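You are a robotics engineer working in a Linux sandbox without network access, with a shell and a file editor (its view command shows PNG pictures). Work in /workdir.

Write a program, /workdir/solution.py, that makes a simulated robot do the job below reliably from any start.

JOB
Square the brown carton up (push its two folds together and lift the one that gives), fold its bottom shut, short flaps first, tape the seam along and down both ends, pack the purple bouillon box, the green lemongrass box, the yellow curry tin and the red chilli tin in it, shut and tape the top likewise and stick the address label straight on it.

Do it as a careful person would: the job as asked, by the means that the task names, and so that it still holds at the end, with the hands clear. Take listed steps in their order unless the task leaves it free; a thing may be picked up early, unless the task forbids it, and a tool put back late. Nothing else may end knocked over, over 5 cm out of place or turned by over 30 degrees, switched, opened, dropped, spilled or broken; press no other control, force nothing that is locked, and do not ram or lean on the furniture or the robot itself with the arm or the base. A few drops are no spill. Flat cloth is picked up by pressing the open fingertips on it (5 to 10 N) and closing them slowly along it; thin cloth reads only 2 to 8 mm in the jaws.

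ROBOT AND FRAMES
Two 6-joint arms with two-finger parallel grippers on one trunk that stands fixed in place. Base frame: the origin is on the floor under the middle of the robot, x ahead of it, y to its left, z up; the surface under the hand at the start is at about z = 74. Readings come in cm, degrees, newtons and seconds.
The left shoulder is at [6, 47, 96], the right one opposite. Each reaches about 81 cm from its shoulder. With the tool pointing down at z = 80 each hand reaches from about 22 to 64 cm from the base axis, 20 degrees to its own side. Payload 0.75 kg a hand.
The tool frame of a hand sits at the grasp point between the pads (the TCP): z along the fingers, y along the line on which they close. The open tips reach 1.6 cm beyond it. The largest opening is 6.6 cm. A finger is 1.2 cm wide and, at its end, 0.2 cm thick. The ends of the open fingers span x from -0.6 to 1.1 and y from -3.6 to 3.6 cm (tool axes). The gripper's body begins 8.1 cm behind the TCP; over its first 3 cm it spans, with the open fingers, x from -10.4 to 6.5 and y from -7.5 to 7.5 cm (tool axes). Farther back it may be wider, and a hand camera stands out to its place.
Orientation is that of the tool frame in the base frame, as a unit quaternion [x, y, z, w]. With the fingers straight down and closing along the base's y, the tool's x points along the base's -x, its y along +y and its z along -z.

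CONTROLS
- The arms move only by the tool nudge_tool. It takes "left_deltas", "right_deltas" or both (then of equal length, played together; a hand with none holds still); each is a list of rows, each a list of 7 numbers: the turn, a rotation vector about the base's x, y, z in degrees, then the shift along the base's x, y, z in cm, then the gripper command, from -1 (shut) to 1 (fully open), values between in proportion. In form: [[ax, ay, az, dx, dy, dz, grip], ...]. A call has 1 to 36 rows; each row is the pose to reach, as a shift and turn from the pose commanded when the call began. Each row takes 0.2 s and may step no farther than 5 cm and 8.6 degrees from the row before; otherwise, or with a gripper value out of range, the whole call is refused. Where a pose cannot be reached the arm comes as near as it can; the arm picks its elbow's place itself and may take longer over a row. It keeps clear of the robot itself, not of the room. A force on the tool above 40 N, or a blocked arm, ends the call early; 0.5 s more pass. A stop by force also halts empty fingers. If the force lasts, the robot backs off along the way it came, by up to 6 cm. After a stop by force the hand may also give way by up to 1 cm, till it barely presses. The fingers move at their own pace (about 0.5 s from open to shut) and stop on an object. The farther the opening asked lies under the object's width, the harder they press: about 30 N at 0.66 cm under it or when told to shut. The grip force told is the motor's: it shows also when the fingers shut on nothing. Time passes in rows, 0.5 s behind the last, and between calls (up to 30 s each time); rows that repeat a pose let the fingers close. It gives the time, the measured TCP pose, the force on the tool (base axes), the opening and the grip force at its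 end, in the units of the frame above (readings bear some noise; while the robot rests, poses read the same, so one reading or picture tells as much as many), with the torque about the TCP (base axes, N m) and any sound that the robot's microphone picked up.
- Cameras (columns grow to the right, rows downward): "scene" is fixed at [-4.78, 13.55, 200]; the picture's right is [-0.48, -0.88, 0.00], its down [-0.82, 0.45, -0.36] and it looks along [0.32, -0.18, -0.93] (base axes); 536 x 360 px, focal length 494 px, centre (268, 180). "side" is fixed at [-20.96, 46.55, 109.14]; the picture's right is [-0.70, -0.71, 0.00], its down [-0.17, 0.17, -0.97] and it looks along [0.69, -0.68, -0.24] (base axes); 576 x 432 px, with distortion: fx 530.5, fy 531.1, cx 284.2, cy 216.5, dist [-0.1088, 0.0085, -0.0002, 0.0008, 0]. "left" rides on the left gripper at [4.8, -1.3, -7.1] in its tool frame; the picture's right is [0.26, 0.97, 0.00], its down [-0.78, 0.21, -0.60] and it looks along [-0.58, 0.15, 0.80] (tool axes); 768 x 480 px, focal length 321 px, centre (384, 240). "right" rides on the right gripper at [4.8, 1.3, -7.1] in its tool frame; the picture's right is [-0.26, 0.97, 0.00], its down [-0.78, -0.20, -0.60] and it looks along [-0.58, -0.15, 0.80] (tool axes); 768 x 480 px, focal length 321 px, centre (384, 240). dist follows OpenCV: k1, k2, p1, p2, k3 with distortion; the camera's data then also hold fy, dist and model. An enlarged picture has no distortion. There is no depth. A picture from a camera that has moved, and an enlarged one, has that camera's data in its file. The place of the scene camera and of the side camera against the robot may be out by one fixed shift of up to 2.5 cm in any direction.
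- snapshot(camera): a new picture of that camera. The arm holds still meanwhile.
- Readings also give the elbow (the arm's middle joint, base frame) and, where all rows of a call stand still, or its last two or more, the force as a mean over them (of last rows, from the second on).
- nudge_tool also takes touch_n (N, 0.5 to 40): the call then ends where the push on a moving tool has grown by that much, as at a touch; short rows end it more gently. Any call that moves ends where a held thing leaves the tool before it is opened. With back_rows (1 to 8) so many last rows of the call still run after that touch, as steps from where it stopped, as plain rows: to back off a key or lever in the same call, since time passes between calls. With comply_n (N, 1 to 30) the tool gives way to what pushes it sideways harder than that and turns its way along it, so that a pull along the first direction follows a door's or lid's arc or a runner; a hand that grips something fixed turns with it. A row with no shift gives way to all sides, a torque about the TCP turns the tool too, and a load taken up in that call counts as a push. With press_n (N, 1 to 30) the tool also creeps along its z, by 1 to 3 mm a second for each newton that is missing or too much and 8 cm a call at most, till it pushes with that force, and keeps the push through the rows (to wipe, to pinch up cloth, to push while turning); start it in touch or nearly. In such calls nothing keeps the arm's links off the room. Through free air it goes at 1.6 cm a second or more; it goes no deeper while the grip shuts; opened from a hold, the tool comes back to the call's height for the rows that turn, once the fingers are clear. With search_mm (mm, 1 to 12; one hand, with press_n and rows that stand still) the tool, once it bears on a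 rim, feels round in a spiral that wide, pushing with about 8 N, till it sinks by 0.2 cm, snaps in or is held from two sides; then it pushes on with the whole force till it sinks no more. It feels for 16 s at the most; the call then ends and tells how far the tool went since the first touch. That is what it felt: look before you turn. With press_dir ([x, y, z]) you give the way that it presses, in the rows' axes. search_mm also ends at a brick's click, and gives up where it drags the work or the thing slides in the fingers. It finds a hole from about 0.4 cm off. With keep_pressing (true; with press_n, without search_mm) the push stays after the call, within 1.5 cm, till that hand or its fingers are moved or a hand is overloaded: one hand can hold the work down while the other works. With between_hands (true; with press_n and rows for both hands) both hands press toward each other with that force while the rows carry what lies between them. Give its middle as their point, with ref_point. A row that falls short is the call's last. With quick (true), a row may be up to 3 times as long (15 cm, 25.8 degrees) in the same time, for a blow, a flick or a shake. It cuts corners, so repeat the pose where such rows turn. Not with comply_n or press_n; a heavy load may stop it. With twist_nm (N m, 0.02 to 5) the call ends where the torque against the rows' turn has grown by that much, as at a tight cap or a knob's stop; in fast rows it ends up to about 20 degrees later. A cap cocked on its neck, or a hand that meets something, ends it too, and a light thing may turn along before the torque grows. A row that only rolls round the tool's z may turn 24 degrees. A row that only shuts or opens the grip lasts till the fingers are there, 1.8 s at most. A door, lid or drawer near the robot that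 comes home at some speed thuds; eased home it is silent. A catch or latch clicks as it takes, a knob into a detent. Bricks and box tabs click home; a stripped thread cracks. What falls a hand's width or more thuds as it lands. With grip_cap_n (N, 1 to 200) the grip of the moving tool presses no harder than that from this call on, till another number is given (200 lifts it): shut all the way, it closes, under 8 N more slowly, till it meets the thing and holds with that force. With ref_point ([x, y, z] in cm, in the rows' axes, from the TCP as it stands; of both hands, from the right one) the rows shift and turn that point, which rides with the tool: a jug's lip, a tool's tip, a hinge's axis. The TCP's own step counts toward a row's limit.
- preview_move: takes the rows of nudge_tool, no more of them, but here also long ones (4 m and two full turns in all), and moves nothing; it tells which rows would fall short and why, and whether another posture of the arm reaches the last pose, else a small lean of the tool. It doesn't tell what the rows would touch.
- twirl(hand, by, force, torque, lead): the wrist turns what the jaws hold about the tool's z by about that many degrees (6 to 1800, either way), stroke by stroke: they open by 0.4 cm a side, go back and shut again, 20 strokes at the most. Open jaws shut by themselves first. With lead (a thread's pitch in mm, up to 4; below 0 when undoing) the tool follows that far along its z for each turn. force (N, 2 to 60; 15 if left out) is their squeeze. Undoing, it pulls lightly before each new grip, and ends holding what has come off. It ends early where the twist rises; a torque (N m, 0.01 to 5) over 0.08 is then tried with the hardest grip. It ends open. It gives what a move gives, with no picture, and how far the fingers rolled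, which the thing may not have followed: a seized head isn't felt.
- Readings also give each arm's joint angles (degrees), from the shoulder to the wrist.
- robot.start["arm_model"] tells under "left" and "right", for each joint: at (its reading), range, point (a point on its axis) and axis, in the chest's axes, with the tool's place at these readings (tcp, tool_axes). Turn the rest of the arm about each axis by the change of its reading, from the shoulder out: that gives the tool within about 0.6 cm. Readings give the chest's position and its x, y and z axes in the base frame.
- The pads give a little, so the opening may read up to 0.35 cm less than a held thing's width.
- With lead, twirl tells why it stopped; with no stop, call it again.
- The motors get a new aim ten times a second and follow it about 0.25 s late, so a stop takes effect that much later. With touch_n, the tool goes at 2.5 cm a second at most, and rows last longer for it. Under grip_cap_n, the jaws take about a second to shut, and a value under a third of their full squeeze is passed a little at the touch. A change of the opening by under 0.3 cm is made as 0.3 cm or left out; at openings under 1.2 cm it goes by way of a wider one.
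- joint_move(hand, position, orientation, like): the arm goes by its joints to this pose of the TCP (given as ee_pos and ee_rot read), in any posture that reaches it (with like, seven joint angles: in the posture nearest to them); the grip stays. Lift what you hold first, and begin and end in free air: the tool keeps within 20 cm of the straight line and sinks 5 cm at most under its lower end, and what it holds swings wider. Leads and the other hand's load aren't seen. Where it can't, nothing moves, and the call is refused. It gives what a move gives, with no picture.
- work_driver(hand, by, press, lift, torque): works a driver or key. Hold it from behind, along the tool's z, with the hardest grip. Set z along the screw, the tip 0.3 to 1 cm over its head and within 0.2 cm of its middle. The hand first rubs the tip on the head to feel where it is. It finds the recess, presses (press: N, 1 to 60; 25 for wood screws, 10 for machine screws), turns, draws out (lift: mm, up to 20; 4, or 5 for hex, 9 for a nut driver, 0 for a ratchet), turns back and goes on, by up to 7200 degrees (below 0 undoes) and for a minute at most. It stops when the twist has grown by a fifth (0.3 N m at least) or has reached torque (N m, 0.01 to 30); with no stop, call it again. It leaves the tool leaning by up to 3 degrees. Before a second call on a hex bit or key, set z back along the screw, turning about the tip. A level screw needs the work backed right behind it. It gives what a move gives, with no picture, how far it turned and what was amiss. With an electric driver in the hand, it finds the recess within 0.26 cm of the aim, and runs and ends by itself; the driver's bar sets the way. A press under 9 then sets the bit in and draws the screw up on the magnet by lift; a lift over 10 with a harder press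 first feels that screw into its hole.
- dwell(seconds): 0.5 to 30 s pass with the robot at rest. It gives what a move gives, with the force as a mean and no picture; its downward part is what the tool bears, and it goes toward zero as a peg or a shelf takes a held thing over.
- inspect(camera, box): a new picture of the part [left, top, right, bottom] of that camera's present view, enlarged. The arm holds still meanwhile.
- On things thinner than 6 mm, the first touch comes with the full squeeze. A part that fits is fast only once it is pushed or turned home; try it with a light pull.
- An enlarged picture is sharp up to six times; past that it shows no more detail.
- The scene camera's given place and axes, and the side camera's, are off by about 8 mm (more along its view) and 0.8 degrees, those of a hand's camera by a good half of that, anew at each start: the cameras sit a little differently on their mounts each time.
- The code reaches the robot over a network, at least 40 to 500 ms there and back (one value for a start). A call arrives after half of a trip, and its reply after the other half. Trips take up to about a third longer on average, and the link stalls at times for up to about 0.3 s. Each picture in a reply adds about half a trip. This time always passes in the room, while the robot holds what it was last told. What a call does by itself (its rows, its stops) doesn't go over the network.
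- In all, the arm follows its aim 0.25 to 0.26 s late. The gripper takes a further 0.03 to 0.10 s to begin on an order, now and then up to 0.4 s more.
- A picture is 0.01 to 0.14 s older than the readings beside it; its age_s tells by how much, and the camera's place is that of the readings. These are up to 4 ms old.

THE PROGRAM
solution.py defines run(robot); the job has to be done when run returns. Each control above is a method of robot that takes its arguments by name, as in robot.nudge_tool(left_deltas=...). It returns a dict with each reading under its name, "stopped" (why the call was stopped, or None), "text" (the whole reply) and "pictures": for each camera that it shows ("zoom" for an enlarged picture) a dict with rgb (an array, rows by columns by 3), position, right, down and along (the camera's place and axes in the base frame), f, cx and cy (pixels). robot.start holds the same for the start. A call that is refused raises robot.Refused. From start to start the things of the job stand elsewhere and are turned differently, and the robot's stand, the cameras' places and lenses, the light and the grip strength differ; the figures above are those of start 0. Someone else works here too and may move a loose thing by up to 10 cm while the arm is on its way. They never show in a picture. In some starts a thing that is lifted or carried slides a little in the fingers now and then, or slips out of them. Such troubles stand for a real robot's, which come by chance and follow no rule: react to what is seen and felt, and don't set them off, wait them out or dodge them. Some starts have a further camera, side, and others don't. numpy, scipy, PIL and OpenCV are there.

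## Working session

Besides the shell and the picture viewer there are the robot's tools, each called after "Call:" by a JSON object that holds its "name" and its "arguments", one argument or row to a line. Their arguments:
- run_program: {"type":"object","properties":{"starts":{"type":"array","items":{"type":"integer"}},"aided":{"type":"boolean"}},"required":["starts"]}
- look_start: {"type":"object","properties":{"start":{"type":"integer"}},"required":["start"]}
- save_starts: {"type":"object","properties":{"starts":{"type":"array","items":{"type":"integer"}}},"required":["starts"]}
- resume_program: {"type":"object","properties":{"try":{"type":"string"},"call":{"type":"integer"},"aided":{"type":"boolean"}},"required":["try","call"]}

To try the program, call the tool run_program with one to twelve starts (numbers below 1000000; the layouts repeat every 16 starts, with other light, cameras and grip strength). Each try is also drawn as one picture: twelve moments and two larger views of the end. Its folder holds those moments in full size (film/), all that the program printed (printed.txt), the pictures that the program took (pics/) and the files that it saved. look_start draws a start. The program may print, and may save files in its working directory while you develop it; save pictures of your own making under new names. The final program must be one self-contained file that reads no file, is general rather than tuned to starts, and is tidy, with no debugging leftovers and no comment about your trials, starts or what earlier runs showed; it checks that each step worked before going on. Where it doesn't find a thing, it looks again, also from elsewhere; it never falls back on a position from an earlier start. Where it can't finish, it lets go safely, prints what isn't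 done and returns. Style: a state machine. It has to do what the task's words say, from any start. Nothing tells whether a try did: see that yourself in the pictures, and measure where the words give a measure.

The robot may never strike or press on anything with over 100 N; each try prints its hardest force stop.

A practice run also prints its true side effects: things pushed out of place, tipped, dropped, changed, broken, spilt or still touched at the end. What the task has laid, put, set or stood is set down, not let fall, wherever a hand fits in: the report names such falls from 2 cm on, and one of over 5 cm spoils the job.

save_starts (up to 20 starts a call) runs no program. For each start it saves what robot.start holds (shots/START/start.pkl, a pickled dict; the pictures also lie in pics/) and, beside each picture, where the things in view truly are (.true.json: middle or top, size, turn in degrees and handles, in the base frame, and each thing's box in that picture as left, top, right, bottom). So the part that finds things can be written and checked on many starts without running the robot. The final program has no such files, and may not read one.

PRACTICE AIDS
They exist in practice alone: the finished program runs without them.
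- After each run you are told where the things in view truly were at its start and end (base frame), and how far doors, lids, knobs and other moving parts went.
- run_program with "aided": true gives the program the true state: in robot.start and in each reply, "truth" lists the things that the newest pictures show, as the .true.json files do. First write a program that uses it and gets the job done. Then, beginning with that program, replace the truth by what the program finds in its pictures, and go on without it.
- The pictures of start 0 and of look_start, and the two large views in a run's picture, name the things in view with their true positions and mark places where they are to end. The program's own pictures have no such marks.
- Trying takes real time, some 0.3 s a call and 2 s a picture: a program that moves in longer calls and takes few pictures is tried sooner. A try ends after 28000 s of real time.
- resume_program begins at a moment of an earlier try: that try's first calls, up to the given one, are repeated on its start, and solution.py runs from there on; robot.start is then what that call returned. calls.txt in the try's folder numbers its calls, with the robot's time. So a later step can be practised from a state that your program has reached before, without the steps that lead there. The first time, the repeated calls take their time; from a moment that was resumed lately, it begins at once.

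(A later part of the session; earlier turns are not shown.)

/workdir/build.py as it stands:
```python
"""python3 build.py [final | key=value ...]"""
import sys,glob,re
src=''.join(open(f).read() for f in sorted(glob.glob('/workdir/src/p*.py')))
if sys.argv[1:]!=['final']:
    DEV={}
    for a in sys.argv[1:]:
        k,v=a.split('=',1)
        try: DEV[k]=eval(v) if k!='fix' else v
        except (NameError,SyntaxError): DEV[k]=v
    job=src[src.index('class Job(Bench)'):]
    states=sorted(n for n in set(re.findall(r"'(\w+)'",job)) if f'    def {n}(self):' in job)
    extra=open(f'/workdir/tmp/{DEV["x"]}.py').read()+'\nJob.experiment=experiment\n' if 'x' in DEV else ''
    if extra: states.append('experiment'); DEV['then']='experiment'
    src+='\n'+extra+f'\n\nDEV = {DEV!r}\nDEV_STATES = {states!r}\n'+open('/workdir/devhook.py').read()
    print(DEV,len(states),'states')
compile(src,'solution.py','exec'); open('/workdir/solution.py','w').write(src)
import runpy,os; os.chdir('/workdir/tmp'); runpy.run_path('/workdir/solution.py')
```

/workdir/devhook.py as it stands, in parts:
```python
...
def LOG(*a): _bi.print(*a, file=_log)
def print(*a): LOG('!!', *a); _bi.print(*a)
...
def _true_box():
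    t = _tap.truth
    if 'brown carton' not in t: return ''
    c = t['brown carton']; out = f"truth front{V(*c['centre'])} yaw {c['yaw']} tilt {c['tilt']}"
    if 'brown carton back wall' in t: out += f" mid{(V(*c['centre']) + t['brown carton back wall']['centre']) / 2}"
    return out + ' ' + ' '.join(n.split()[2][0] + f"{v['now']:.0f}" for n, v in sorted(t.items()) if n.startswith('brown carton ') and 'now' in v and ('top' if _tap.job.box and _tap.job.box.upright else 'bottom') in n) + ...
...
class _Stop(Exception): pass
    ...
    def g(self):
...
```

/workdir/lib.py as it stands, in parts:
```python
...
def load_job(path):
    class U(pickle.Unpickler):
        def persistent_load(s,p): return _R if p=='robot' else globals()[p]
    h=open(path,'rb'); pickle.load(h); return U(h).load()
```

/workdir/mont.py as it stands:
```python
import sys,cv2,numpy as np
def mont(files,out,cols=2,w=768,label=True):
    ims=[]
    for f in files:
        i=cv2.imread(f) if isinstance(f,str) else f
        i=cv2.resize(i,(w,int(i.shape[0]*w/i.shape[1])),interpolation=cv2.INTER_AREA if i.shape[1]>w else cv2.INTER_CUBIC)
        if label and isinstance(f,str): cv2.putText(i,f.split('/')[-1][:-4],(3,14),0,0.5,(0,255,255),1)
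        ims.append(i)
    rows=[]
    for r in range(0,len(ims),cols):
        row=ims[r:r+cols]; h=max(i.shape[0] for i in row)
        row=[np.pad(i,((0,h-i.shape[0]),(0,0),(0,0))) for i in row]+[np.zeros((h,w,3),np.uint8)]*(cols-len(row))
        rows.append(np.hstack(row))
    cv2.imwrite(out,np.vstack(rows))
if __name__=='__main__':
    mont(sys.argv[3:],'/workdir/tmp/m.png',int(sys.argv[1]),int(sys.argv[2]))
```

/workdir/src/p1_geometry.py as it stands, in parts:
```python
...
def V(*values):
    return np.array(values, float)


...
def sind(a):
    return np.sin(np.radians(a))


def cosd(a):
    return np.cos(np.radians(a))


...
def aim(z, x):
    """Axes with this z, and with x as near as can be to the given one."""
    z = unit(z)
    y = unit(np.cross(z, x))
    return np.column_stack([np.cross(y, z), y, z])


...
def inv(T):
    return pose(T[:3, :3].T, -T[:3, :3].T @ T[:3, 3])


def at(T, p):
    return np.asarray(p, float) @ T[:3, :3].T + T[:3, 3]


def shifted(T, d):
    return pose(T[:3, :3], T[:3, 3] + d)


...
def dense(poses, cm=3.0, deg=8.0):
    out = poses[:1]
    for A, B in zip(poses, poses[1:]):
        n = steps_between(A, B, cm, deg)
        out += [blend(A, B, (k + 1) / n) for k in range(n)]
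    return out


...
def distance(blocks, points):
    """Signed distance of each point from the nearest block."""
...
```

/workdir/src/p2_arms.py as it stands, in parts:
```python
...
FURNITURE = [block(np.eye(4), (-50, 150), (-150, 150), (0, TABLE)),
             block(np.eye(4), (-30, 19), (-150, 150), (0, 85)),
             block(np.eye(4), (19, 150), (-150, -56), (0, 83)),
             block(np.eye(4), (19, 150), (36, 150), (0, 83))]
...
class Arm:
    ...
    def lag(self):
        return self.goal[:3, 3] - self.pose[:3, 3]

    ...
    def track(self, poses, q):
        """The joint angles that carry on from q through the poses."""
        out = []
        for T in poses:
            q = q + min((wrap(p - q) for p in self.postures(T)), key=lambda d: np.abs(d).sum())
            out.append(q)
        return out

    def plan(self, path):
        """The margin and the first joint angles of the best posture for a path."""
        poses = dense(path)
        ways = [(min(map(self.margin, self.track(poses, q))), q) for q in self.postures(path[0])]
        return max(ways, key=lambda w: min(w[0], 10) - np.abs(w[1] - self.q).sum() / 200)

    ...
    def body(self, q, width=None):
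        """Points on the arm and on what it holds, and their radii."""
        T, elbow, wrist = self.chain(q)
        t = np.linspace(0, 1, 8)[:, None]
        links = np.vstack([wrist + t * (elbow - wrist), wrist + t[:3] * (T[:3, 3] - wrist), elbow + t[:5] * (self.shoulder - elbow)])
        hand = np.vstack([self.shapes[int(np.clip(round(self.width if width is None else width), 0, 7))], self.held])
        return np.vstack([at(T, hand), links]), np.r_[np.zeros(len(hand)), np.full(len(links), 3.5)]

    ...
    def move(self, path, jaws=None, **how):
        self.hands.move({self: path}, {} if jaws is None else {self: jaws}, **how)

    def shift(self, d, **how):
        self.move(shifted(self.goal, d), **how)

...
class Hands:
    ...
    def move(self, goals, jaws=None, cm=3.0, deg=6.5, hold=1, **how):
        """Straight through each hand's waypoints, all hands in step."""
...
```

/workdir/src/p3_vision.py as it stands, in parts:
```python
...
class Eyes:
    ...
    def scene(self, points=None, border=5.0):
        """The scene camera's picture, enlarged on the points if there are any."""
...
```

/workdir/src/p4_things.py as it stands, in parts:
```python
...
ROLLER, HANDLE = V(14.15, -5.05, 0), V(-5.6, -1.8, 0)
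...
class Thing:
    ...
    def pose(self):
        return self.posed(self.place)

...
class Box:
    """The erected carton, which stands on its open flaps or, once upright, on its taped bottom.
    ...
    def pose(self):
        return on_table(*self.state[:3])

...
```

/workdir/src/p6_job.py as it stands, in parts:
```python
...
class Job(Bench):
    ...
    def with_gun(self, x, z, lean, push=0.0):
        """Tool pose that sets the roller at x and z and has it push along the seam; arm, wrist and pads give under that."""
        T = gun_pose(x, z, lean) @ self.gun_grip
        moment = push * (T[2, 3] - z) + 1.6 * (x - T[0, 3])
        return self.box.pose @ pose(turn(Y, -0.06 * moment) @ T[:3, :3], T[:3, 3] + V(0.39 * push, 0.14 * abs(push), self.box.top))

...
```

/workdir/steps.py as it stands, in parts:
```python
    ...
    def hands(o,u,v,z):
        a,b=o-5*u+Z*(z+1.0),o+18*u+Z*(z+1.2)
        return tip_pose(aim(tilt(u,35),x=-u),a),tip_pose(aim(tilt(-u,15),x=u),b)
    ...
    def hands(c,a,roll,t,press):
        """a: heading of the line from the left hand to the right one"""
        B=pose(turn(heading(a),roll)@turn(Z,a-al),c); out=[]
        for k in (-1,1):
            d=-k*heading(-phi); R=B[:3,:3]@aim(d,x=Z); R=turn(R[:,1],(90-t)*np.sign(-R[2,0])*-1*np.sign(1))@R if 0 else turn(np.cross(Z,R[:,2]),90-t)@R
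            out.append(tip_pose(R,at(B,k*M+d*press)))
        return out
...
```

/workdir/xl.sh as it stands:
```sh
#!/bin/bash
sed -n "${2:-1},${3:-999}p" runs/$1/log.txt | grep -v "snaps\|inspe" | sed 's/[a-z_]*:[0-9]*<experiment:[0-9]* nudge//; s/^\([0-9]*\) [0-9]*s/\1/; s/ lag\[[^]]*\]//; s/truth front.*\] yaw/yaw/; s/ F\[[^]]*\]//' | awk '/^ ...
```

View /workdir/tmp/m.png

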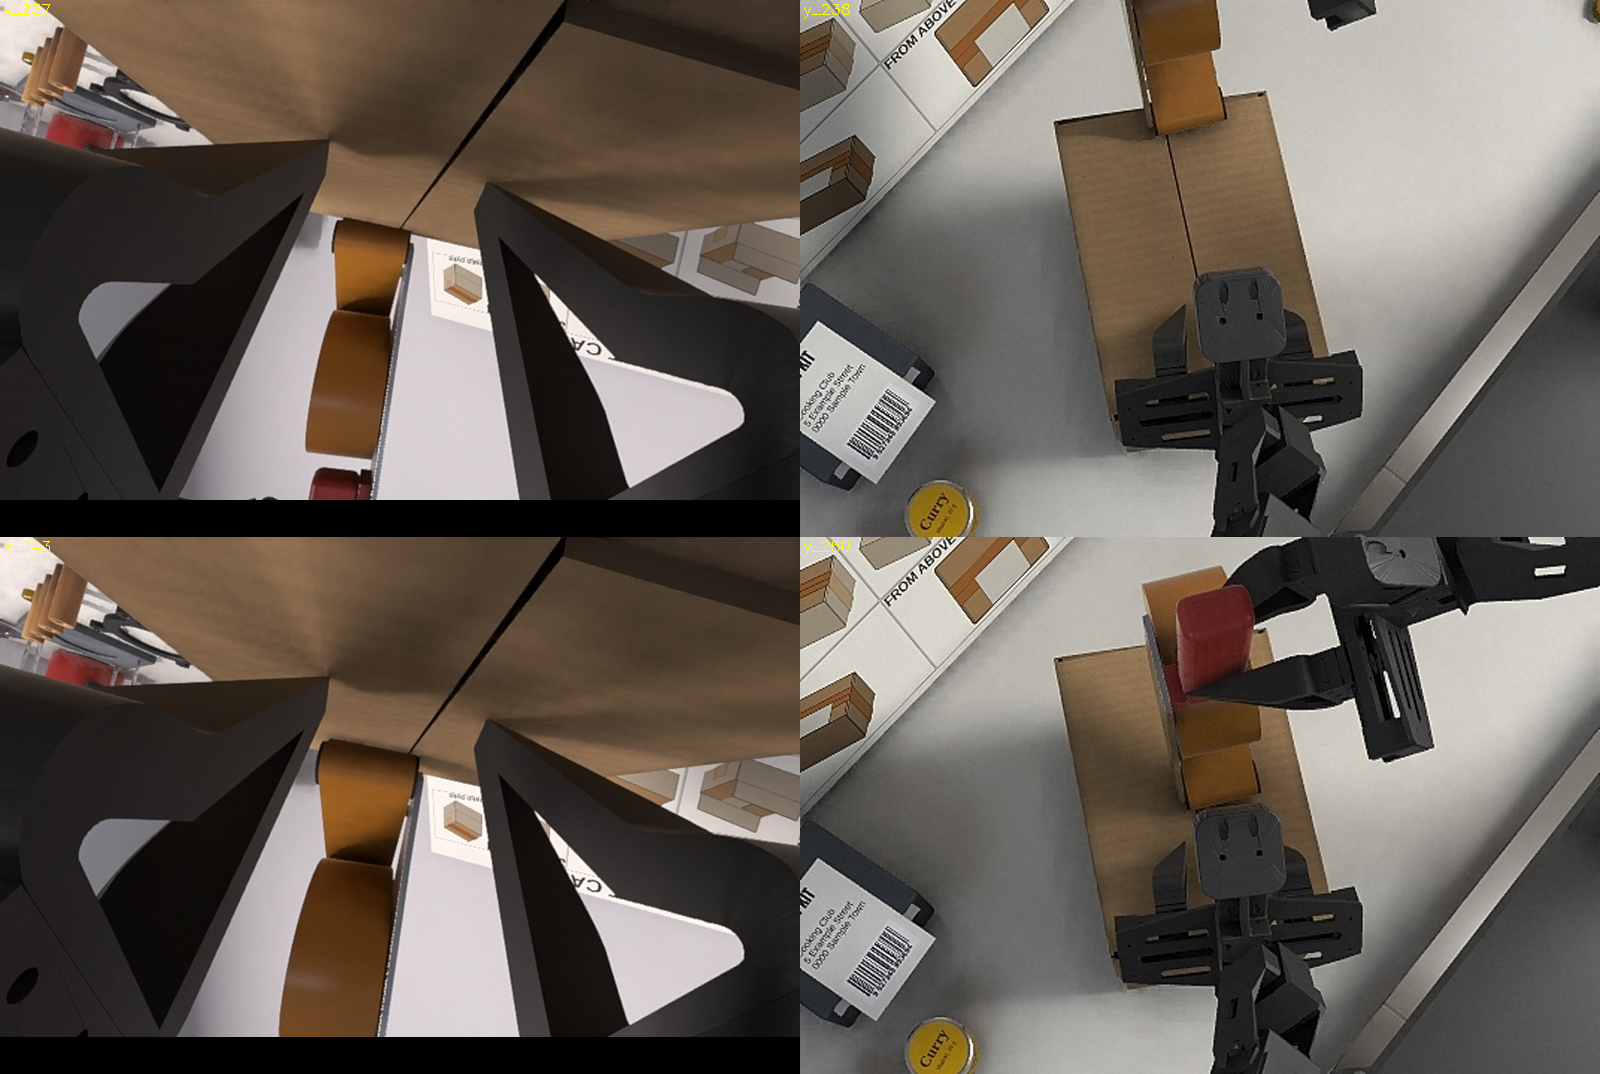

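```bash
cd /workdir && grep -n "tape share" runs/093_start3*/log.txt | cut -c1-260; ls runs/093_start34 | grep "^f2[01]" | head -30
```

```text
runs/093_start32/log.txt:386:    fit 278_071 tape share 0.55 n 116 x[0.5 -0.5 0.4 -2.2 -7.9 0.2] sd 0.15 roll [60.5 -30.4 102.8] roller [55.7 -24.8 93.3] | gun [59.6, -30.0, 106.6] 91.0 t97
runs/093_start32/log.txt:390:    fit 281_072 tape share 0.57 n 121 x[-0.1 -0.2 0.1 -0.7 0.1 0.2] sd 0.13 roll [59.7 -31.2 103.5] roller [54.2 -26.7 93.8] | gun [58.8, -30.4, 107.4] 154.0 t89
runs/093_start32/log.txt:911:    fit 677_140 tape share 0.60 n 130 x[0.6 -0.5 0.5 -3.2 -4.5 0.1] sd 0.13 roll [59.3 -30.8 95.2] roller [53.9 -25.7 85.7] | gun [58.4, -30.4, 99.0] 112.0 t93
runs/093_start32/log.txt:915:    fit 680_141 tape share 0.53 n 111 x[0. -0.2 -0. -0.5 -0.2 0.3] sd 0.14 roll [58.9 -31.4 96.2] roller [53.4 -27. 86.5] | gun [58.1, -30.6, 100.0] 157.0 t89
runs/093_start34/log.txt:297:    fit 214_055 tape share 0.42 n 87 x[0.7 -0.3 -0.1 2.5 15.6 3.6] sd 0.16 roll [57.2 -34.8 103.6] roller [50.1 -32.2 94.3] | gun [57.8, -32.4, 107.1] -148.0 t73
runs/093_start34/log.txt:301:    fit 217_056 tape share 0.42 n 86 x[-0.1 -0.3 0.2 -1.3 -0. 0.1] sd 0.14 roll [59.5 -32.1 102.9] roller [53.7 -27.8 93.2] | gun [59.0, -30.5, 106.8] 165.0 t88
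runs/093_start34/log.txt:395:    fit 285_063 tape share 0.42 n 89 x[0.7 -0.4 -0.1 2.4 15.1 3.9] sd 0.15 roll [58.9 -33.8 103.5] roller [51.6 -31.3 94.2] | gun [59.3, -31.4, 107.0] -147.0 t73
runs/093_start34/log.txt:399:    fit 288_064 tape share 0.45 n 93 x[-0. -0.2 0.1 -1.5 0.2 0. ] sd 0.13 roll [61. -31.3 102.6] roller [54.9 -27.3 93. ] | gun [60.5, -29.6, 106.5] 172.0 t88
runs/093_start35/log.txt:357:    fit 256_065 tape share 0.47 n 107 x[0.6 -0.6 0.2 -1.7 -10.2 -0.1] sd 0.16 roll [60.4 -31.2 102.4] roller [56. -25.2 93. ] | gun [59.5, -30.7, 106.3] 85.0 t98
runs/093_start35/log.txt:361:    fit 259_066 tape share 0.46 n 105 x[0. -0.2 0. -0.3 0.3 1.2] sd 0.13 roll [59.2 -32.2 103.2] roller [53.7 -27.5 93.5] | gun [58.6, -31.0, 107.0] 160.0 t88
runs/093_start36/log.txt:311:    fit 222_057 tape share 0.42 n 87 x[0.3 -0.8 0.2 -1.2 22.5 0.4] sd 0.12 roll [57.4 -35.4 103.9] roller [49.3 -34.1 95.2] | gun [57.9, -33.2, 107.5] -143.0 t66
runs/093_start36/log.txt:315:    fit 225_058 tape share 0.50 n 103 x[-0. -0. 0.1 -0.6 0.7 -0. ] sd 0.13 roll [59.2 -32. 103. ] roller [53.4 -27.9 93.3] | gun [58.7, -31.0, 106.9] 164.0 t88
runs/093_start36/log.txt:805:    fit 593_124 tape share 0.47 n 106 x[0.8 -0.6 0.2 2.5 12.8 2.4] sd 0.13 roll [57. -35.3 96.1] roller [50.6 -31.7 86.5] | gun [57.6, -33.5, 99.7] -159.0 t77
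runs/093_start36/log.txt:809:    fit 596_125 tape share 0.47 n 107 x[-0. -0.1 0.1 -1. 0.3 -0.1] sd 0.13 roll [58.5 -32.9 96.2] roller [53.4 -28.1 86.5] | gun [58.4, -31.7, 100.1] 146.0 t89
runs/093_start36/log.txt:905:    fit 665_132 tape share 0.49 n 115 x[0.5 -0.7 0.5 -1.8 9.6 -0.8] sd 0.13 roll [58.4 -34.4 95.7] roller [52. -30.9 86.2] | gun [58.5, -33.0, 99.6] -163.0 t79
runs/093_start36/log.txt:909:    fit 668_133 tape share 0.52 n 117 x[0.1 -0.1 -0.1 1. -0. 1.1] sd 0.13 roll [58.7 -32.9 96.1] roller [53.7 -28. 86.4] | gun [58.5, -31.8, 100.0] 150.0 t88
runs/093_start36/log.txt:1005:    fit 737_140 tape share 0.50 n 117 x[0.8 -0.7 0.4 -1. 8.8 0.1] sd 0.13 roll [58.8 -34.3 95.8] roller [52.5 -30.6 86.2] | gun [58.8, -32.8, 99.7] -165.0 t81
runs/093_start36/log.txt:1009:    fit 740_141 tape share 0.54 n 121 x[0. -0.1 -0. 0.4 0.1 0.7] sd 0.13 roll [59.3 -32.7 96.3] roller [54.2 -27.9 86.6] | gun [59.0, -31.6, 100.2] 147.0 t89
runs/093_start36/log.txt:1105:    fit 809_148 tape share 0.49 n 113 x[0.5 -0.7 0.5 -1.5 9.3 -0.5] sd 0.13 roll [59.3 -33.8 95.4] roller [52.8 -30.3 85.9] | gun [59.4, -32.5, 99.2] -164.0 t80
runs/093_start36/log.txt:1109:    fit 812_149 tape share 0.50 n 115 x[0.1 -0.1 -0. 0.7 0. 0.9] sd 0.13 roll [59.8 -32.5 95.8] roller [54.6 -27.7 86.1] | gun [59.5, -31.4, 99.7] 155.0 t88
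runs/093_start36/log.txt:1205:    fit 881_156 tape share 0.51 n 114 x[0.9 -0.6 0.4 -0. -0.5 0.6] sd 0.15 roll [60.7 -33.1 95.3] roller [55.6 -28.3 85.5] | gun [60.4, -32.0, 99.2] 139.0 t90
runs/093_start36/log.txt:1209:    fit 884_157 tape share 0.53 n 118 x[0. -0.1 -0. -0.6 -0.2 -0. ] sd 0.14 roll [60.6 -32.3 96.4] roller [55.4 -27.6 86.7] | gun [60.3, -31.2, 100.3] 145.0 t89
runs/093_start38/log.txt:290:    fit 209_053 tape share 0.40 n 90 x[0.5 -0.7 0.3 -1.4 1.2 0.6] sd 0.16 roll [60.5 -32.2 102.5] roller [54.7 -27.9 93. ] | gun [59.9, -31.7, 106.2] 161.0 t88
runs/093_start38/log.txt:294:    fit 212_054 tape share 0.42 n 94 x[0. -0.3 -0.1 -1. -0.3 0.1] sd 0.14 roll [60.7 -31.8 102.7] roller [55. -27.3 93.1] | gun [59.8, -31.1, 106.5] 156.0 t88
runs/093_start38/log.txt:818:    fit 604_124 tape share 0.37 n 85 x[0.3 -0.7 0.9 -3.2 -3.2 -1.8] sd 0.18 roll [58.3 -31.6 95. ] roller [53.5 -26.2 85.4] | gun [57.0, -31.4, 98.7] 95.0 t94
runs/093_start38/log.txt:822:    fit 607_125 tape share 0.38 n 86 x[0. -0.2 -0.1 -1.6 -0.5 -0.8] sd 0.17 roll [57.5 -31.8 96. ] roller [52.6 -26.7 86.3] | gun [56.2, -31.4, 99.7] 116.0 t91
runs/093_start38/log.txt:895:    fit 662_131 tape share 0.45 n 97 x[0.7 -0.5 0.5 0.7 -5.1 1.2] sd 0.14 roll [43.6 -26.4 95.4] roller [42.6 -19.4 85.7] | gun [43.1, -25.6, 99.1] 62.0 t95
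runs/093_start38/log.txt:899:    fit 665_132 tape share 0.49 n 105 x[-0. -0.1 0. -0.9 -0.4 -0.6] sd 0.14 roll [43. -26.2 96.2] roller [40.9 -19.6 86.4] | gun [42.6, -25.3, 99.9] 107.0 t90
runs/093_start38/log.txt:951:    fit 703_137 tape share 0.39 n 83 x[1. -0.5 0.7 -1.1 -8.5 -0. ] sd 0.16 roll [44.1 -26. 95.1] roller [43.4 -18.9 85.4] | gun [43.3, -25.2, 98.8] 50.0 t98
runs/093_start38/log.txt:955:    fit 706_138 tape share 0.46 n 99 x[-0. -0.1 -0.1 -0.4 -0.5 -0. ] sd 0.15 roll [42.9 -26.1 96.4] roller [41. -19.5 86.5] | gun [42.6, -25.1, 100.1] 113.0 t89
runs/093_start38/log.txt:1007:    fit 744_143 tape share 0.46 n 99 x[0.6 -0.5 0.4 0.6 -5.1 1. ] sd 0.15 roll [43.5 -26.1 95.6] roller [42.5 -19.2 85.8] | gun [42.9, -25.3, 99.3] 59.0 t95
runs/093_start38/log.txt:1011:    fit 747_144 tape share 0.47 n 100 x[-0. -0. -0. -0.8 -0.5 -0.6] sd 0.14 roll [42.8 -25.9 96.4] roller [40.8 -19.3 86.5] | gun [42.5, -25.0, 100.1] 107.0 t90
runs/093_start38/log.txt:1063:    fit 785_149 tape share 0.40 n 88 x[0.5 -0.5 0.6 -0.5 -7.4 -0.3] sd 0.15 roll [43.9 -26. 95.7] roller [43.1 -19. 86. ] | gun [43.1, -25.2, 99.4] 52.0 t97
runs/093_start38/log.txt:1067:    fit 788_150 tape share 0.47 n 101 x[-0. -0. -0. -0.2 -0.3 0.1] sd 0.14 roll [42.7 -25.8 96.5] roller [40.8 -19.1 86.7] | gun [42.3, -24.9, 100.2] 108.0 t90
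runs/093_start39/log.txt:594:    fit 417_102 tape share 0.50 n 115 x[1.2 -0.3 0.7 -4.6 -12.3 -2.4] sd 0.15 roll [60.9 -30.2 102.4] roller [56.5 -24.2 92.9] | gun [59.6, -30.5, 106.1] 78.0 t101
runs/093_start39/log.txt:598:    fit 420_103 tape share 0.55 n 113 x[-0.1 -0.2 0.1 -0. 0.3 0.7] sd 0.15 roll [59.9 -31.6 103.6] roller [54.6 -26.9 93.9] | gun [59.1, -31.1, 107.5] 155.0 t88
runs/093_start39/log.txt:674:    fit 477_109 tape share 0.52 n 117 x[1. -0.3 0.6 -3.6 -10.6 -1.4] sd 0.14 roll [57.3 -27.1 102.4] roller [52.8 -21.2 92.9] | gun [56.1, -27.2, 106.2] 81.0 t99
runs/093_start39/log.txt:678:    fit 480_110 tape share 0.51 n 108 x[-0. -0.2 0.1 0.1 0. 0.9] sd 0.15 roll [56.4 -28. 103.6] roller [51.1 -23.3 93.9] | gun [55.6, -27.5, 107.5] 154.0 t89
runs/093_start39/log.txt:1203:    fit 879_182 tape share 0.50 n 109 x[1.1 -0.3 0.6 -1.8 -10.5 0.5] sd 0.14 roll [59.2 -30.6 94.9] roller [55.1 -24.5 85.4] | gun [58.1, -30.6, 98.7] 79.0 t99
runs/093_start39/log.txt:1207:    fit 882_183 tape share 0.55 n 115 x[-0.1 -0. 0.1 -0.9 -0.1 -0.9] sd 0.14 roll [58.4 -31.5 96.1] roller [53.1 -26.9 86.3] | gun [57.6, -31.0, 100.0] 155.0 t89
f201_052_0.jpg
f201_052_1.jpg
f203_053_0.jpg
f207_054_0.jpg
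f214_055_0.jpg
f214_055_1.jpg
f217_056_0.jpg
f217_056_1.jpg
```

```bash
cd /workdir && python3 mont.py 2 800 runs/093_start34/f217_056_0.jpg runs/093_start34/f217_056_1.jpg runs/093_start32/f281_072_0.jpg runs/093_start32/f281_072_1.jpg
```

```text
(no output)
```

View /workdir/tmp/m.png

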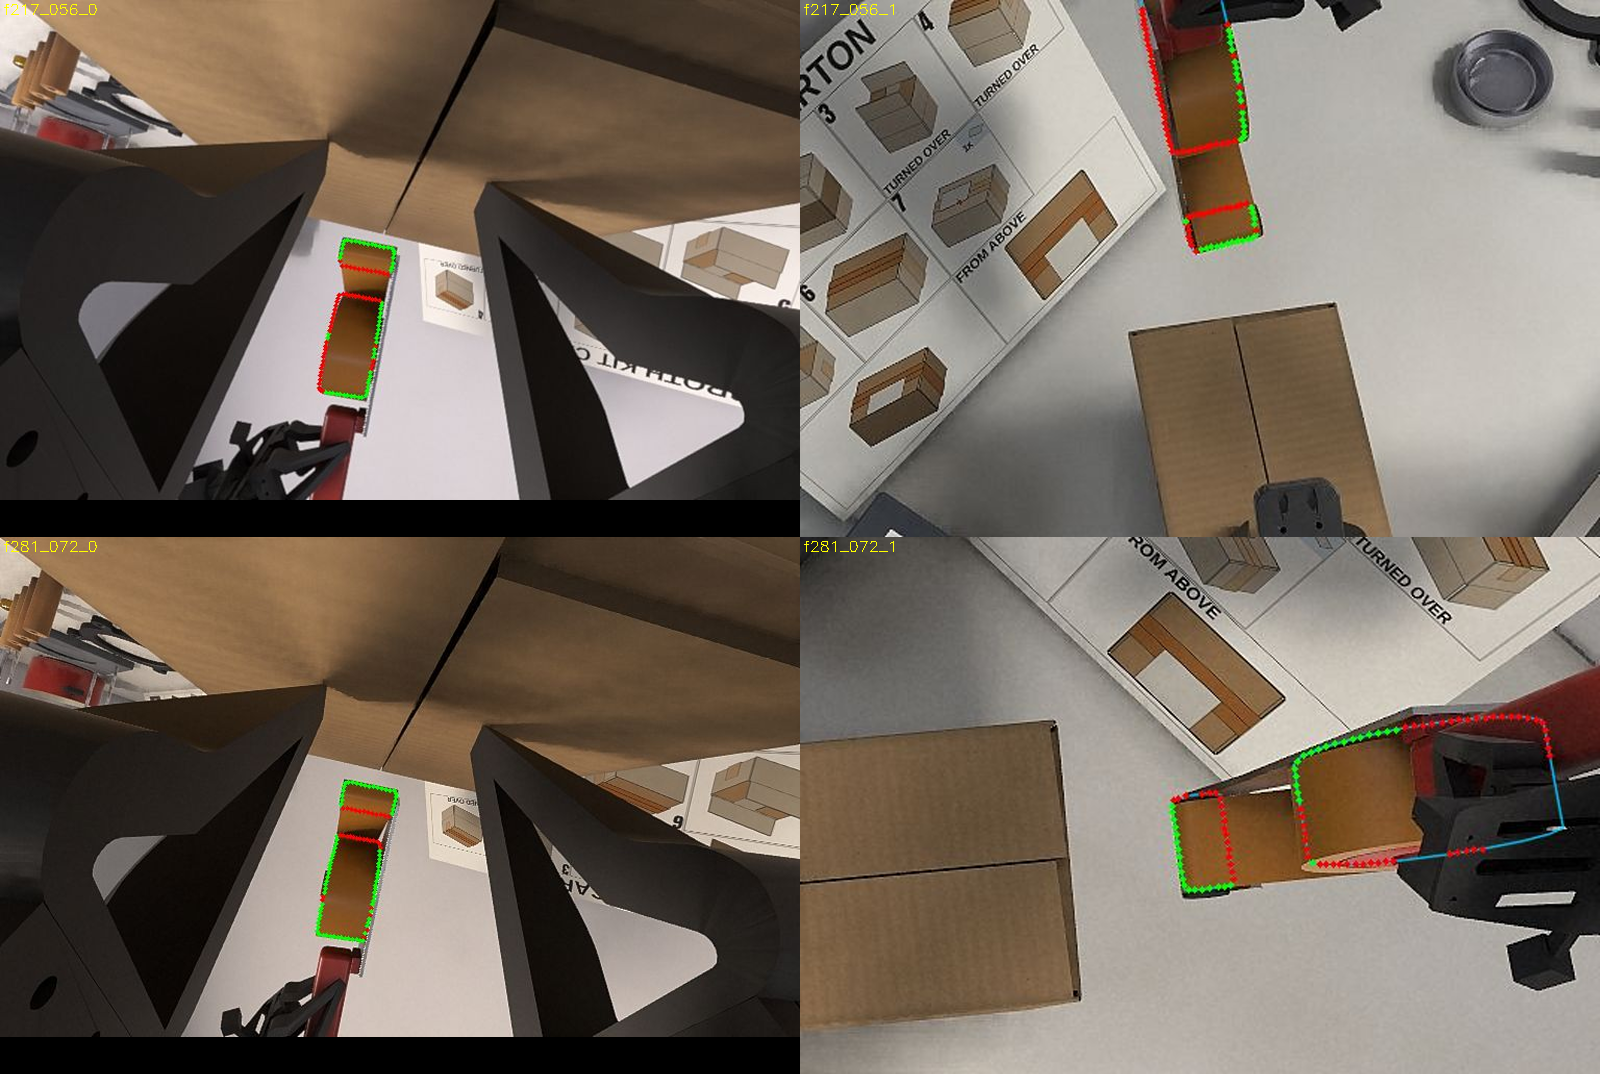

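```bash
cd /workdir
cat > tmp/x5.py <<'EOF'
def experiment(self):
    left, right = self.hands.arms; box = self.box
    def truth(tag):
        s = self.eyes.scene(box.points, 6); cv2.imwrite(f'y_{_tap.n}.jpg', s.rgb[..., ::-1]); g = _tap.truth.get('red tape gun')
        B = box.pose[:3, :3]
        if g: LOG('      ', tag, 'lag', B.T @ right.lag, 'centre', at(inv(box.pose @ pose(p=Z * box.top)), V(*g['centre'])), g['yaw'], g['tilt'], _true_box())
    def go(*ws, cm=0.8):
        right.move([shifted(self.with_gun(x, z, 5), Z * self.sag + box.pose[:3, 1] * y) for x, y, z in ws], cm=cm, deg=4, loaded=True, carrying=True)
    left.shift(-Z * 1.2, cm=1, loaded=True)
    go((10, 0, 3), cm=1.5); self.sag = right.lag[2]; truth('free')
    x = 10
    for y in (-2.6, -2.1, -1.6, -1.1, -0.6, 3.2, 2.7, 2.2, 1.7, 1.2):
        go((x, y, 2.6), (x, y, -0.3), (x - 0.8, y, -0.3)); truth(y)
        go((x - 0.8, y, 2.6)); x -= 0.8
    go((16, 0, 4), cm=1.5); truth('end')
EOF
python3 build.py src=093_start34 call=215 state=tape x=x5
```

```text
{'src': '093_start34', 'call': 215, 'state': 'tape', 'x': 'x5', 'then': 'experiment'} 19 states
```

Call:
{"name": "resume_program", "arguments": {
  "try": "093_start34",
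  "call": 215,
  "aided": true
}}

```text
start 34: the program ran to its end; ended at 372 s after 35 calls; force stops 0; side effects: kit carton back bottom is still touched; kit carton front bottom is still touched; kit gun is still touched; picture: runs/098_start34/film.png
truly, at the start (base frame, cm): brown carton middle [41.9, -12.9, 74.2], turned -96.0 degrees; purple bouillon box middle [27.1, 11.5, 75.6], turned -2.0 degrees; brown carton inside top [37.4, -12.4, 81.8], turned -96.0 degrees; green lemongrass box middle [29.8, 23.0, 75.7], turned 155.0 degrees; yellow curry tin middle [44.5, 10.6, 75.9], turned -79.0 degrees; red chilli tin middle [46.4, 19.6, 75.8], turned -160.0 degrees; address label middle [55.1, 8.5, 81.5], turned -84.0 degrees; brown carton front bottom flap middle [33.0, -11.9, 74.2], turned to 0.0 degrees (shut 90.0, open 0.0); brown carton left bottom flap middle [33.8, -8.4, 74.8], turned to 0.0 degrees (shut 90.0, open 0.0); brown carton back bottom flap middle [31.4, -26.8, 75.1], turned to 0.0 degrees (shut 90.0, open 0.0); brown carton left wall middle [42.3, -9.4, 74.8], turned to 2.0 degrees (shut 90.0, open 0.0); blue toothpick holder middle [26.2, 33.5, 76.9], turned -90.0 degrees; brown carton back wall middle [40.2, -27.8, 75.1], turned to 178.0 degrees (shut 90.0, open 0.0); brown carton right bottom flap middle [31.4, -30.3, 74.4], turned to -0.0 degrees (shut 90.0, open 0.0); black pepper shaker middle [33.4, 36.5, 76.8], turned -90.0 degrees; brown carton right wall middle [39.8, -31.3, 74.4], turned to 2.0 degrees (shut 90.0, open 0.0)
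truly, at the end (base frame, cm): brown carton middle [35.6, -21.1, 86.6], turned -39.0 degrees; purple bouillon box middle [27.1, 11.5, 75.6], turned -2.0 degrees; brown carton inside top [40.5, -15.1, 91.1], turned -39.0 degrees; green lemongrass box middle [29.8, 23.0, 75.7], turned 155.0 degrees; yellow curry tin middle [44.5, 10.6, 75.9], turned -79.0 degrees; red chilli tin middle [46.4, 19.6, 75.8], turned -160.0 degrees; address label middle [55.1, 8.5, 81.5], turned -84.0 degrees; brown carton left bottom flap middle [34.9, -10.8, 91.2], turned to 92.4 degrees (shut 90.0, open 0.0); brown carton front bottom flap middle [38.0, -18.1, 91.7], turned to 90.4 degrees (shut 90.0, open 0.0); brown carton back bottom flap middle [43.4, -12.5, 91.7], turned to 90.6 degrees (shut 90.0, open 0.0); red tape gun middle [55.3, -28.0, 110.7], turned -56.0 degrees; brown carton left wall middle [32.0, -8.3, 86.6], turned to 87.4 degrees (shut 90.0, open 0.0); brown carton back wall middle [45.8, -9.6, 86.6], turned to 92.6 degrees (shut 90.0, open 0.0); brown carton right bottom flap middle [46.6, -19.9, 90.8], turned to 97.9 degrees (shut 90.0, open 0.0); brown carton left top flap middle [32.0, -8.3, 78.1], turned to -0.0 degrees (shut 90.0, open 0.0); brown carton front top flap middle [35.6, -21.1, 77.8], turned to -0.2 degrees (shut 90.0, open 0.0)
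truly, parts that move: brown carton front bottom flap turns from 90 (shut) to 0 (open) degrees: 0 at the start, 0 to 90.4 on the way, 90.4 at the end; brown carton left bottom flap turns from 90 (shut) to 0 (open) degrees: 0 at the start, 0 to 92.4 on the way, 92.4 at the end; brown carton back bottom flap turns from 90 (shut) to 0 (open) degrees: 0 at the start, 0 to 90.6 on the way, 90.6 at the end; brown carton left wall turns from 90 (shut) to 0 (open) degrees: 2 at the start, 2 to 87.4 on the way, 87.4 at the end; brown carton back wall turns from 90 (shut) to 0 (open) degrees: 178 at the start, 92.6 to 178 on the way, 92.6 at the end; brown carton right bottom flap turns from 90 (shut) to 0 (open) degrees: -0 at the start, -0 to 97.9 on the way, 97.9 at the end; brown carton right wall turns from 90 (shut) to 0 (open) degrees: 2 at the start, 2 to 2 on the way, 2 at the end; brown carton left top flap turns from 90 (shut) to 0 (open) degrees: -0 at the start, -0 to -0 on the way, -0 at the end
The carton is packed, taped and labelled.
```

```bash
cd /workdir && ./xl.sh 098_start34 | cut -c1-230; ls runs/098_start34 | grep y_
```

```text
resumed /workdir/runs/093_start34/job_321.7_tape.pkl [ 0. -0. 0.]
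== experiment at call 215 t 0 cpu 0
216 experiment:1953 nudge L3 tip[36.8 -13.5 92.4] a5 w4.49
217 R10 tip[49.7 -21.6 115.1] a2 w2.17 M[-6 23 13] free lag [0.1 0.1 1.1] centre [12.6 0.4 18. ] -55.0 88 yaw -39.0 tilt 90 mid[ 40.4 -15.8 86.6] b90 f90 l92 r96 sq87
219 R10 tip[47.6 -23.4 112.9] a0 w2.17 M[-6 4 11] -2.6 lag [-0.1 0.3 -0.4] centre [12.2 -2.2 15.7] -39.0 90 yaw -39.0 tilt 90 mid[ 40.6 -15.5 86.6] b90 f90 l92 r96 sq87
221 R5 tip[47.3 -23.2 114.8] a1 w2.17 M[-4 21 8]
222 R7 tip[47.3 -22.3 112.8] a1 w2.17 M[-15 6 13] -2.1 lag [ 0. 0.1 -0.4] centre [11.3 -1.5 15.7] -39.0 90 yaw -39.0 tilt 90 mid[ 40.7 -15.4 86.6] b90 f90 l92 r96 sq87
224 R5 tip[47 -22.1 114.9] a1 w2.17 M[15 9 -9]
225 R7 tip[47 -21.5 112.9] a1 w2.17 M[-7 13 14] -1.6 lag [-0.1 0.2 -0.4] centre [10.4 -1.1 15.7] -39.0 90 yaw -39.0 tilt 90 mid[ 40.7 -15.4 86.6] b90 f90 l92 r96 sq87
227 R5 tip[46.8 -21.5 114.9] a1 w2.17 M[16 8 -12]
228 R7 tip[46.7 -20.5 112.8] a0 w2.17 M[5 11 11] -1.1 lag [-0. 0.2 -0.4] centre [ 9.6 -0.6 15.7] -40.0 89 yaw -39.0 tilt 90 mid[ 40.7 -15.4 86.6] b90 f90 l92 r96 sq87
230 R5 tip[46.6 -20.5 114.9] a1 w2.17 M[15 13 -9]
231 R7 tip[46.4 -19.8 112.9] a1 w2.17 M[-9 14 11] | heard: rip -0.6 lag [-0.2 0.3 -0.4] centre [ 8.9 -0.2 15.7] -39.0 90 yaw -39.0 tilt 90 mid[ 40.7 -15.4 86.6] b90 f90 l92 r96 sq87
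233 R5 tip[46.3 -19.7 115 ] a1 w2.17 M[17 10 -10]
234 R11 tip[48.3 -16.2 112.9] a0 w2.17 M[8 14 5] 3.2 lag [-0.1 0.1 -0.4] centre [ 8.1 3.8 15.7] -44.0 89 yaw -39.0 tilt 90 mid[ 40.8 -15.3 86.6] b90 f90 l92 r96 sq87
236 R5 tip[48.1 -16.2 114.6] a1 w2.17 M[21 14 -10]
237 R7 tip[47.3 -16.2 112.9] a1 w2.17 M[2 13 8] | heard: rip 2.7 lag [-0.1 0.2 -0.4] centre [ 7.2 3.1 15.7] -40.0 90 yaw -39.0 tilt 90 mid[ 40.8 -15.3 86.6] b90 f90 l92 r97 sq87
239 R5 tip[47 -16.1 115 ] a1 w2.17 M[22 8 -10]
240 R7 tip[46.4 -16.2 112.9] a1 w2.17 M[-10 4 10] 2.2 lag [-0.2 0.3 -0.4] centre [ 6.6 2.6 15.7] -41.0 89 yaw -39.0 tilt 90 mid[ 40.8 -15.3 86.6] b91 f90 l92 r98 sq87
242 R5 tip[46.1 -15.9 115 ] a1 w2.17 M[20 15 -8]
243 R7 tip[45.5 -16.1 112.8] a1 w2.17 M[-1 12 8] | heard: rip 1.7 lag [-0.2 0.3 -0.4] centre [ 5.8 2.1 15.7] -41.0 89 yaw -39.0 tilt 90 mid[ 40.7 -15.4 86.6] b91 f90 l92 r98 sq87
245 R5 tip[45.2 -15.9 114.9] a1 w2.17 M[16 12 -8]
246 R7 tip[44.5 -15.8 112.8] a1 w2.17 M[-3 16 9] 1.2 lag [-0.1 0.2 -0.4] centre [ 4.9 1.6 15.7] -44.0 89 yaw -39.0 tilt 90 mid[ 40.7 -15.4 86.6] b91 f90 l92 r98 sq87
248 R5 tip[44.4 -15.7 114.9] a1 w2.17 M[21 15 -8]
249 R11 tip[54.7 -25.8 115.8] a2 w2.17 M[5 -3 -10] | heard: snap end lag [-0.3 0.1 1. ] centre [19. 0.5 18.7] -57.0 88 yaw -39.0 tilt 90 mid[ 40.7 -15.4 86.6] b91 f90 l92 r98 sq87
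!! The carton is packed, taped and labelled.
end t 372 cpu 1

y_218.jpg
y_220.jpg
y_223.jpg
y_226.jpg
y_229.jpg
y_232.jpg
y_235.jpg
y_238.jpg
y_241.jpg
y_244.jpg
y_247.jpg
y_250.jpg
```

```bash
cd /workdir
cat > tmp/r1.py <<'EOF'
from lib import *
job=load_job('runs/093_start34/job_321.7_tape.pkl')
arm=job.right; end=12.55
def path(l0):
    P=4
    return [(18,2.5,-5),(end+2.5,-4,l0),(end,-4.7,l0,-P),(end,0.3,l0,-P),(end-.5,2.5,l0/2),(10,2.2,5),(10,-1,5),(1,-1,5),(-10.2,-1,8),(-10.2,1.8,8),(-end-.5,1.8,58),(-end-1,-.8,58),(-end,-4.7,58,P),(-end,-4.7,24,P/2),(-14.5,-4.5,35),(-15,2.5,42)]
for up in (False,True):
  print('upright',up)
  for l0 in (-12,):
    for alpha in (28,36,45,55,65):
        job.gun_grip=pose(aim(V(cosd(alpha),0,-sind(alpha)),X),HANDLE-Z*0.4)
        row=''
        for yaw in (-32,-36,-40,-44,-48,-52,-56):
            job.box=Box((40.5,-14.8,yaw),90,up)
            P=[shifted(job.with_gun(*w),Z*1.3) for w in path(l0)]
            m,q=arm.plan(P); Q=np.array(arm.track(dense(P),q))
            room=min(distance(FURNITURE[1:],arm.body(x,2)[0][:-16]).min() for x in Q)
            row+=f' {yaw}: m{m:3.0f} e{Q[:,2].min():3.0f} r{room:3.0f} |'
        print(l0,alpha,row)
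EOF
PYTHONPATH=. python3 tmp/r1.py; for s in 32 34 35 36 38 39; do echo $s; grep -A1 "^==\|card share" runs/093_start$s/log.txt | grep "^==\|truth" | awk '/^==/{s=$2; p=1; next} p{print s, $0; p=0}' | sed 's/truth front\[[^]]*\]//' | tr -s ' ' | cut -c1-80 | head -12 | tr '\n' ';'; echo; done
```

```text
32
take_stock yaw -94.0 tilt 0 ;make_room yaw -94.0 tilt 0 ;make_room yaw -94.0 tilt 0 ;make_room yaw -94.0 tilt 0 ;make_room yaw -94.0 tilt 0 ;make_room yaw -90.0 tilt 0 ;stand_up yaw -90.0 tilt 0 mid[45.7 -23.2 74.7] b0 f0 l0 r-0 sq2;square yaw -46.0 tilt 90 ;short_flaps yaw -46.0 tilt 90 ;long_flaps yaw -43.0 tilt 90 mid[39.2 -15.2 86.6] b-9 f-1 l94 r95 sq87;check_tape yaw -37.0 tilt 90 ;turn_over yaw -37.0 tilt 90 ;
34
take_stock yaw -96.0 tilt 0 ;make_room yaw -96.0 tilt 0 ;make_room yaw -95.0 tilt 0 ;stand_up yaw -95.0 tilt 0 mid[46.8 -19.1 74.7] b0 f0 l0 r-0 sq2;square yaw -45.0 tilt 90 ;short_flaps yaw -45.0 tilt 90 ;long_flaps yaw -43.0 tilt 90 mid[38.8 -15.2 86.6] b-9 f-0 l98 r98 sq87;check_tape yaw -36.0 tilt 90 ;hold_shut yaw -36.0 tilt 90 ;check_tape yaw -32.0 tilt 90 ;hold_shut yaw -32.0 tilt 90 ;hold_shut yaw -32.0 tilt 90 ;
35
take_stock yaw -88.0 tilt 0 ;make_room yaw -88.0 tilt 0 ;make_room yaw -88.0 tilt 0 ;make_room yaw -87.0 tilt 0 ;stand_up yaw -87.0 tilt 0 mid[45.5 -12.4 74.7] b0 f0 l0 r-0 sq2;square yaw -46.0 tilt 90 ;short_flaps yaw -46.0 tilt 90 ;long_flaps yaw -40.0 tilt 90 mid[39.3 -15.5 86.6] b-9 f-2 l98 r98 sq87;check_tape yaw -40.0 tilt 90 ;turn_over yaw -40.0 tilt 90 ;open_top yaw -124.0 tilt 90 ;pack yaw -49.0 tilt 90 ;
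36
take_stock yaw -80.0 tilt 0 ;make_room yaw -80.0 tilt 0 ;make_room yaw -78.0 tilt 0 ;stand_up yaw -78.0 tilt 0 mid[46.3 -13.5 74.7] b0 f0 l0 sq2;square yaw -45.0 tilt 90 ;short_flaps yaw -45.0 tilt 90 ;long_flaps yaw -44.0 tilt 90 mid[40. -15.4 86.6] b-8 f-1 l99 r100 sq87;check_tape yaw -39.0 tilt 90 ;turn_over yaw -39.0 tilt 90 ;open_top yaw -122.0 tilt 90 ;pack yaw -46.0 tilt 90 ;pack yaw -46.0 tilt 90 ;
38
take_stock yaw -102.0 tilt 0 ;make_room yaw -102.0 tilt 0 ;make_room yaw -90.0 tilt 0 ;stand_up yaw -90.0 tilt 0 mid[46.6 -12.3 74.7] b0 f0 l0 r-0 sq2;square yaw -46.0 tilt 90 ;short_flaps yaw -46.0 tilt 90 ;long_flaps yaw -43.0 tilt 90 mid[40.2 -15.2 86.6] b-10 f-0 l101 r101 sq87;check_tape yaw -38.0 tilt 90 ;turn_over yaw -38.0 tilt 90 ;open_top yaw -123.0 tilt 90 ;open_top yaw -47.0 tilt 90 ;pack yaw -48.0 tilt 90 ;
39
take_stock yaw -107.0 tilt 0 ;make_room yaw -107.0 tilt 0 ;make_room yaw -107.0 tilt 0 ;make_room yaw -107.0 tilt 0 ;make_room yaw -107.0 tilt 0 ;make_room yaw -108.0 tilt 0 ;make_room yaw -108.0 tilt 0 ;make_room yaw -108.0 tilt 0 ;stand_up yaw -108.0 tilt 0 mid[47.2 -23.5 74.7] b0 f0 l0 r-0 sq2;square yaw -47.0 tilt 90 ;short_flaps yaw -47.0 tilt 90 ;short_flaps yaw -48.0 tilt 90 ;Traceback (most recent call last):
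  File "/workdir/tmp/r1.py", line 1, in <module>
    from lib import *
  File "/workdir/lib.py", line 3, in <module>
    for _f in sorted(glob.glob('/workdir/src/p*.py')): exec(compile(open(_f).read(),_f,'exec'),globals())
                                                       ~~~~^^^^^^^^^^^^^^^^^^^^^^^^^^^^^^^^^^^^^^^^^^^^^^
  File "/workdir/src/p1_geometry.py", line 7, in <module>
    import cv2
ModuleNotFoundError: No module named 'cv2'
```

```bash
cd /workdir && echo $PYTHONPATH; python3 - < tmp/r1.py
```

```text
upright False
-12 28  -32: m-10 e 14 r  5 | -36: m-10 e 14 r  5 | -40: m-10 e 14 r  6 | -44: m  5 e 29 r  6 | -48: m-10 e 14 r  6 | -52: m-10 e 14 r  6 | -56: m-10 e 14 r  6 |
-12 36  -32: m-10 e 14 r  5 | -36: m  4 e 28 r  5 | -40: m 18 e 41 r  5 | -44: m 26 e 50 r  5 | -48: m  9 e 33 r  5 | -52: m-10 e 14 r  6 | -56: m-10 e 14 r  6 |
-12 45  -32: m 16 e 39 r  6 | -36: m 26 e 49 r  6 | -40: m 34 e 57 r  6 | -44: m 38 e 64 r  6 | -48: m 30 e 54 r  6 | -52: m 15 e 39 r  7 | -56: m-10 e 14 r  7 |
-12 55  -32: m 22 e 56 r  7 | -36: m 22 e 64 r  7 | -40: m 23 e 70 r  8 | -44: m 23 e 76 r  8 | -48: m 23 e 69 r  9 | -52: m 23 e 59 r  9 | -56: m 23 e 47 r 10 |
-12 65  -32: m  7 e 68 r  9 | -36: m  7 e 75 r  9 | -40: m  7 e 81 r 10 | -44: m  7 e 86 r 10 | -48: m  7 e 82 r 11 | -52: m  7 e 73 r 11 | -56: m  7 e 64 r 11 |
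upright True
-12 28  -32: m  7 e 31 r -0 | -36: m 19 e 43 r -1 | -40: m 27 e 52 r -0 | -44: m 21 e 47 r -0 | -48: m  3 e 27 r  0 | -52: m-10 e 14 r  0 | -56: m-10 e 14 r  1 |
-12 36  -32: m 25 e 48 r  1 | -36: m 33 e 57 r  1 | -40: m 32 e 64 r  2 | -44: m 27 e 61 r  2 | -48: m 21 e 49 r  2 | -52: m  6 e 30 r  3 | -56: m-10 e 14 r  3 |
-12 45  -32: m 23 e 61 r  4 | -36: m 24 e 68 r  4 | -40: m 24 e 74 r  4 | -44: m 24 e 73 r  4 | -48: m 24 e 64 r  5 | -52: m 22 e 52 r  5 | -56: m 12 e 36 r  5 |
-12 55  -32: m  8 e 72 r  4 | -36: m  8 e 78 r  4 | -40: m  8 e 84 r  4 | -44: m  8 e 85 r  4 | -48: m  9 e 77 r  4 | -52: m  9 e 68 r  4 | -56: m  9 e 57 r  4 |
-12 65  -32: m -4 e 81 r  3 | -36: m -4 e 87 r  3 | -40: m -5 e 92 r  3 | -44: m -6 e 95 r  3 | -48: m -4 e 88 r  3 | -52: m -4 e 80 r  3 | -56: m -3 e 71 r  3 |
```

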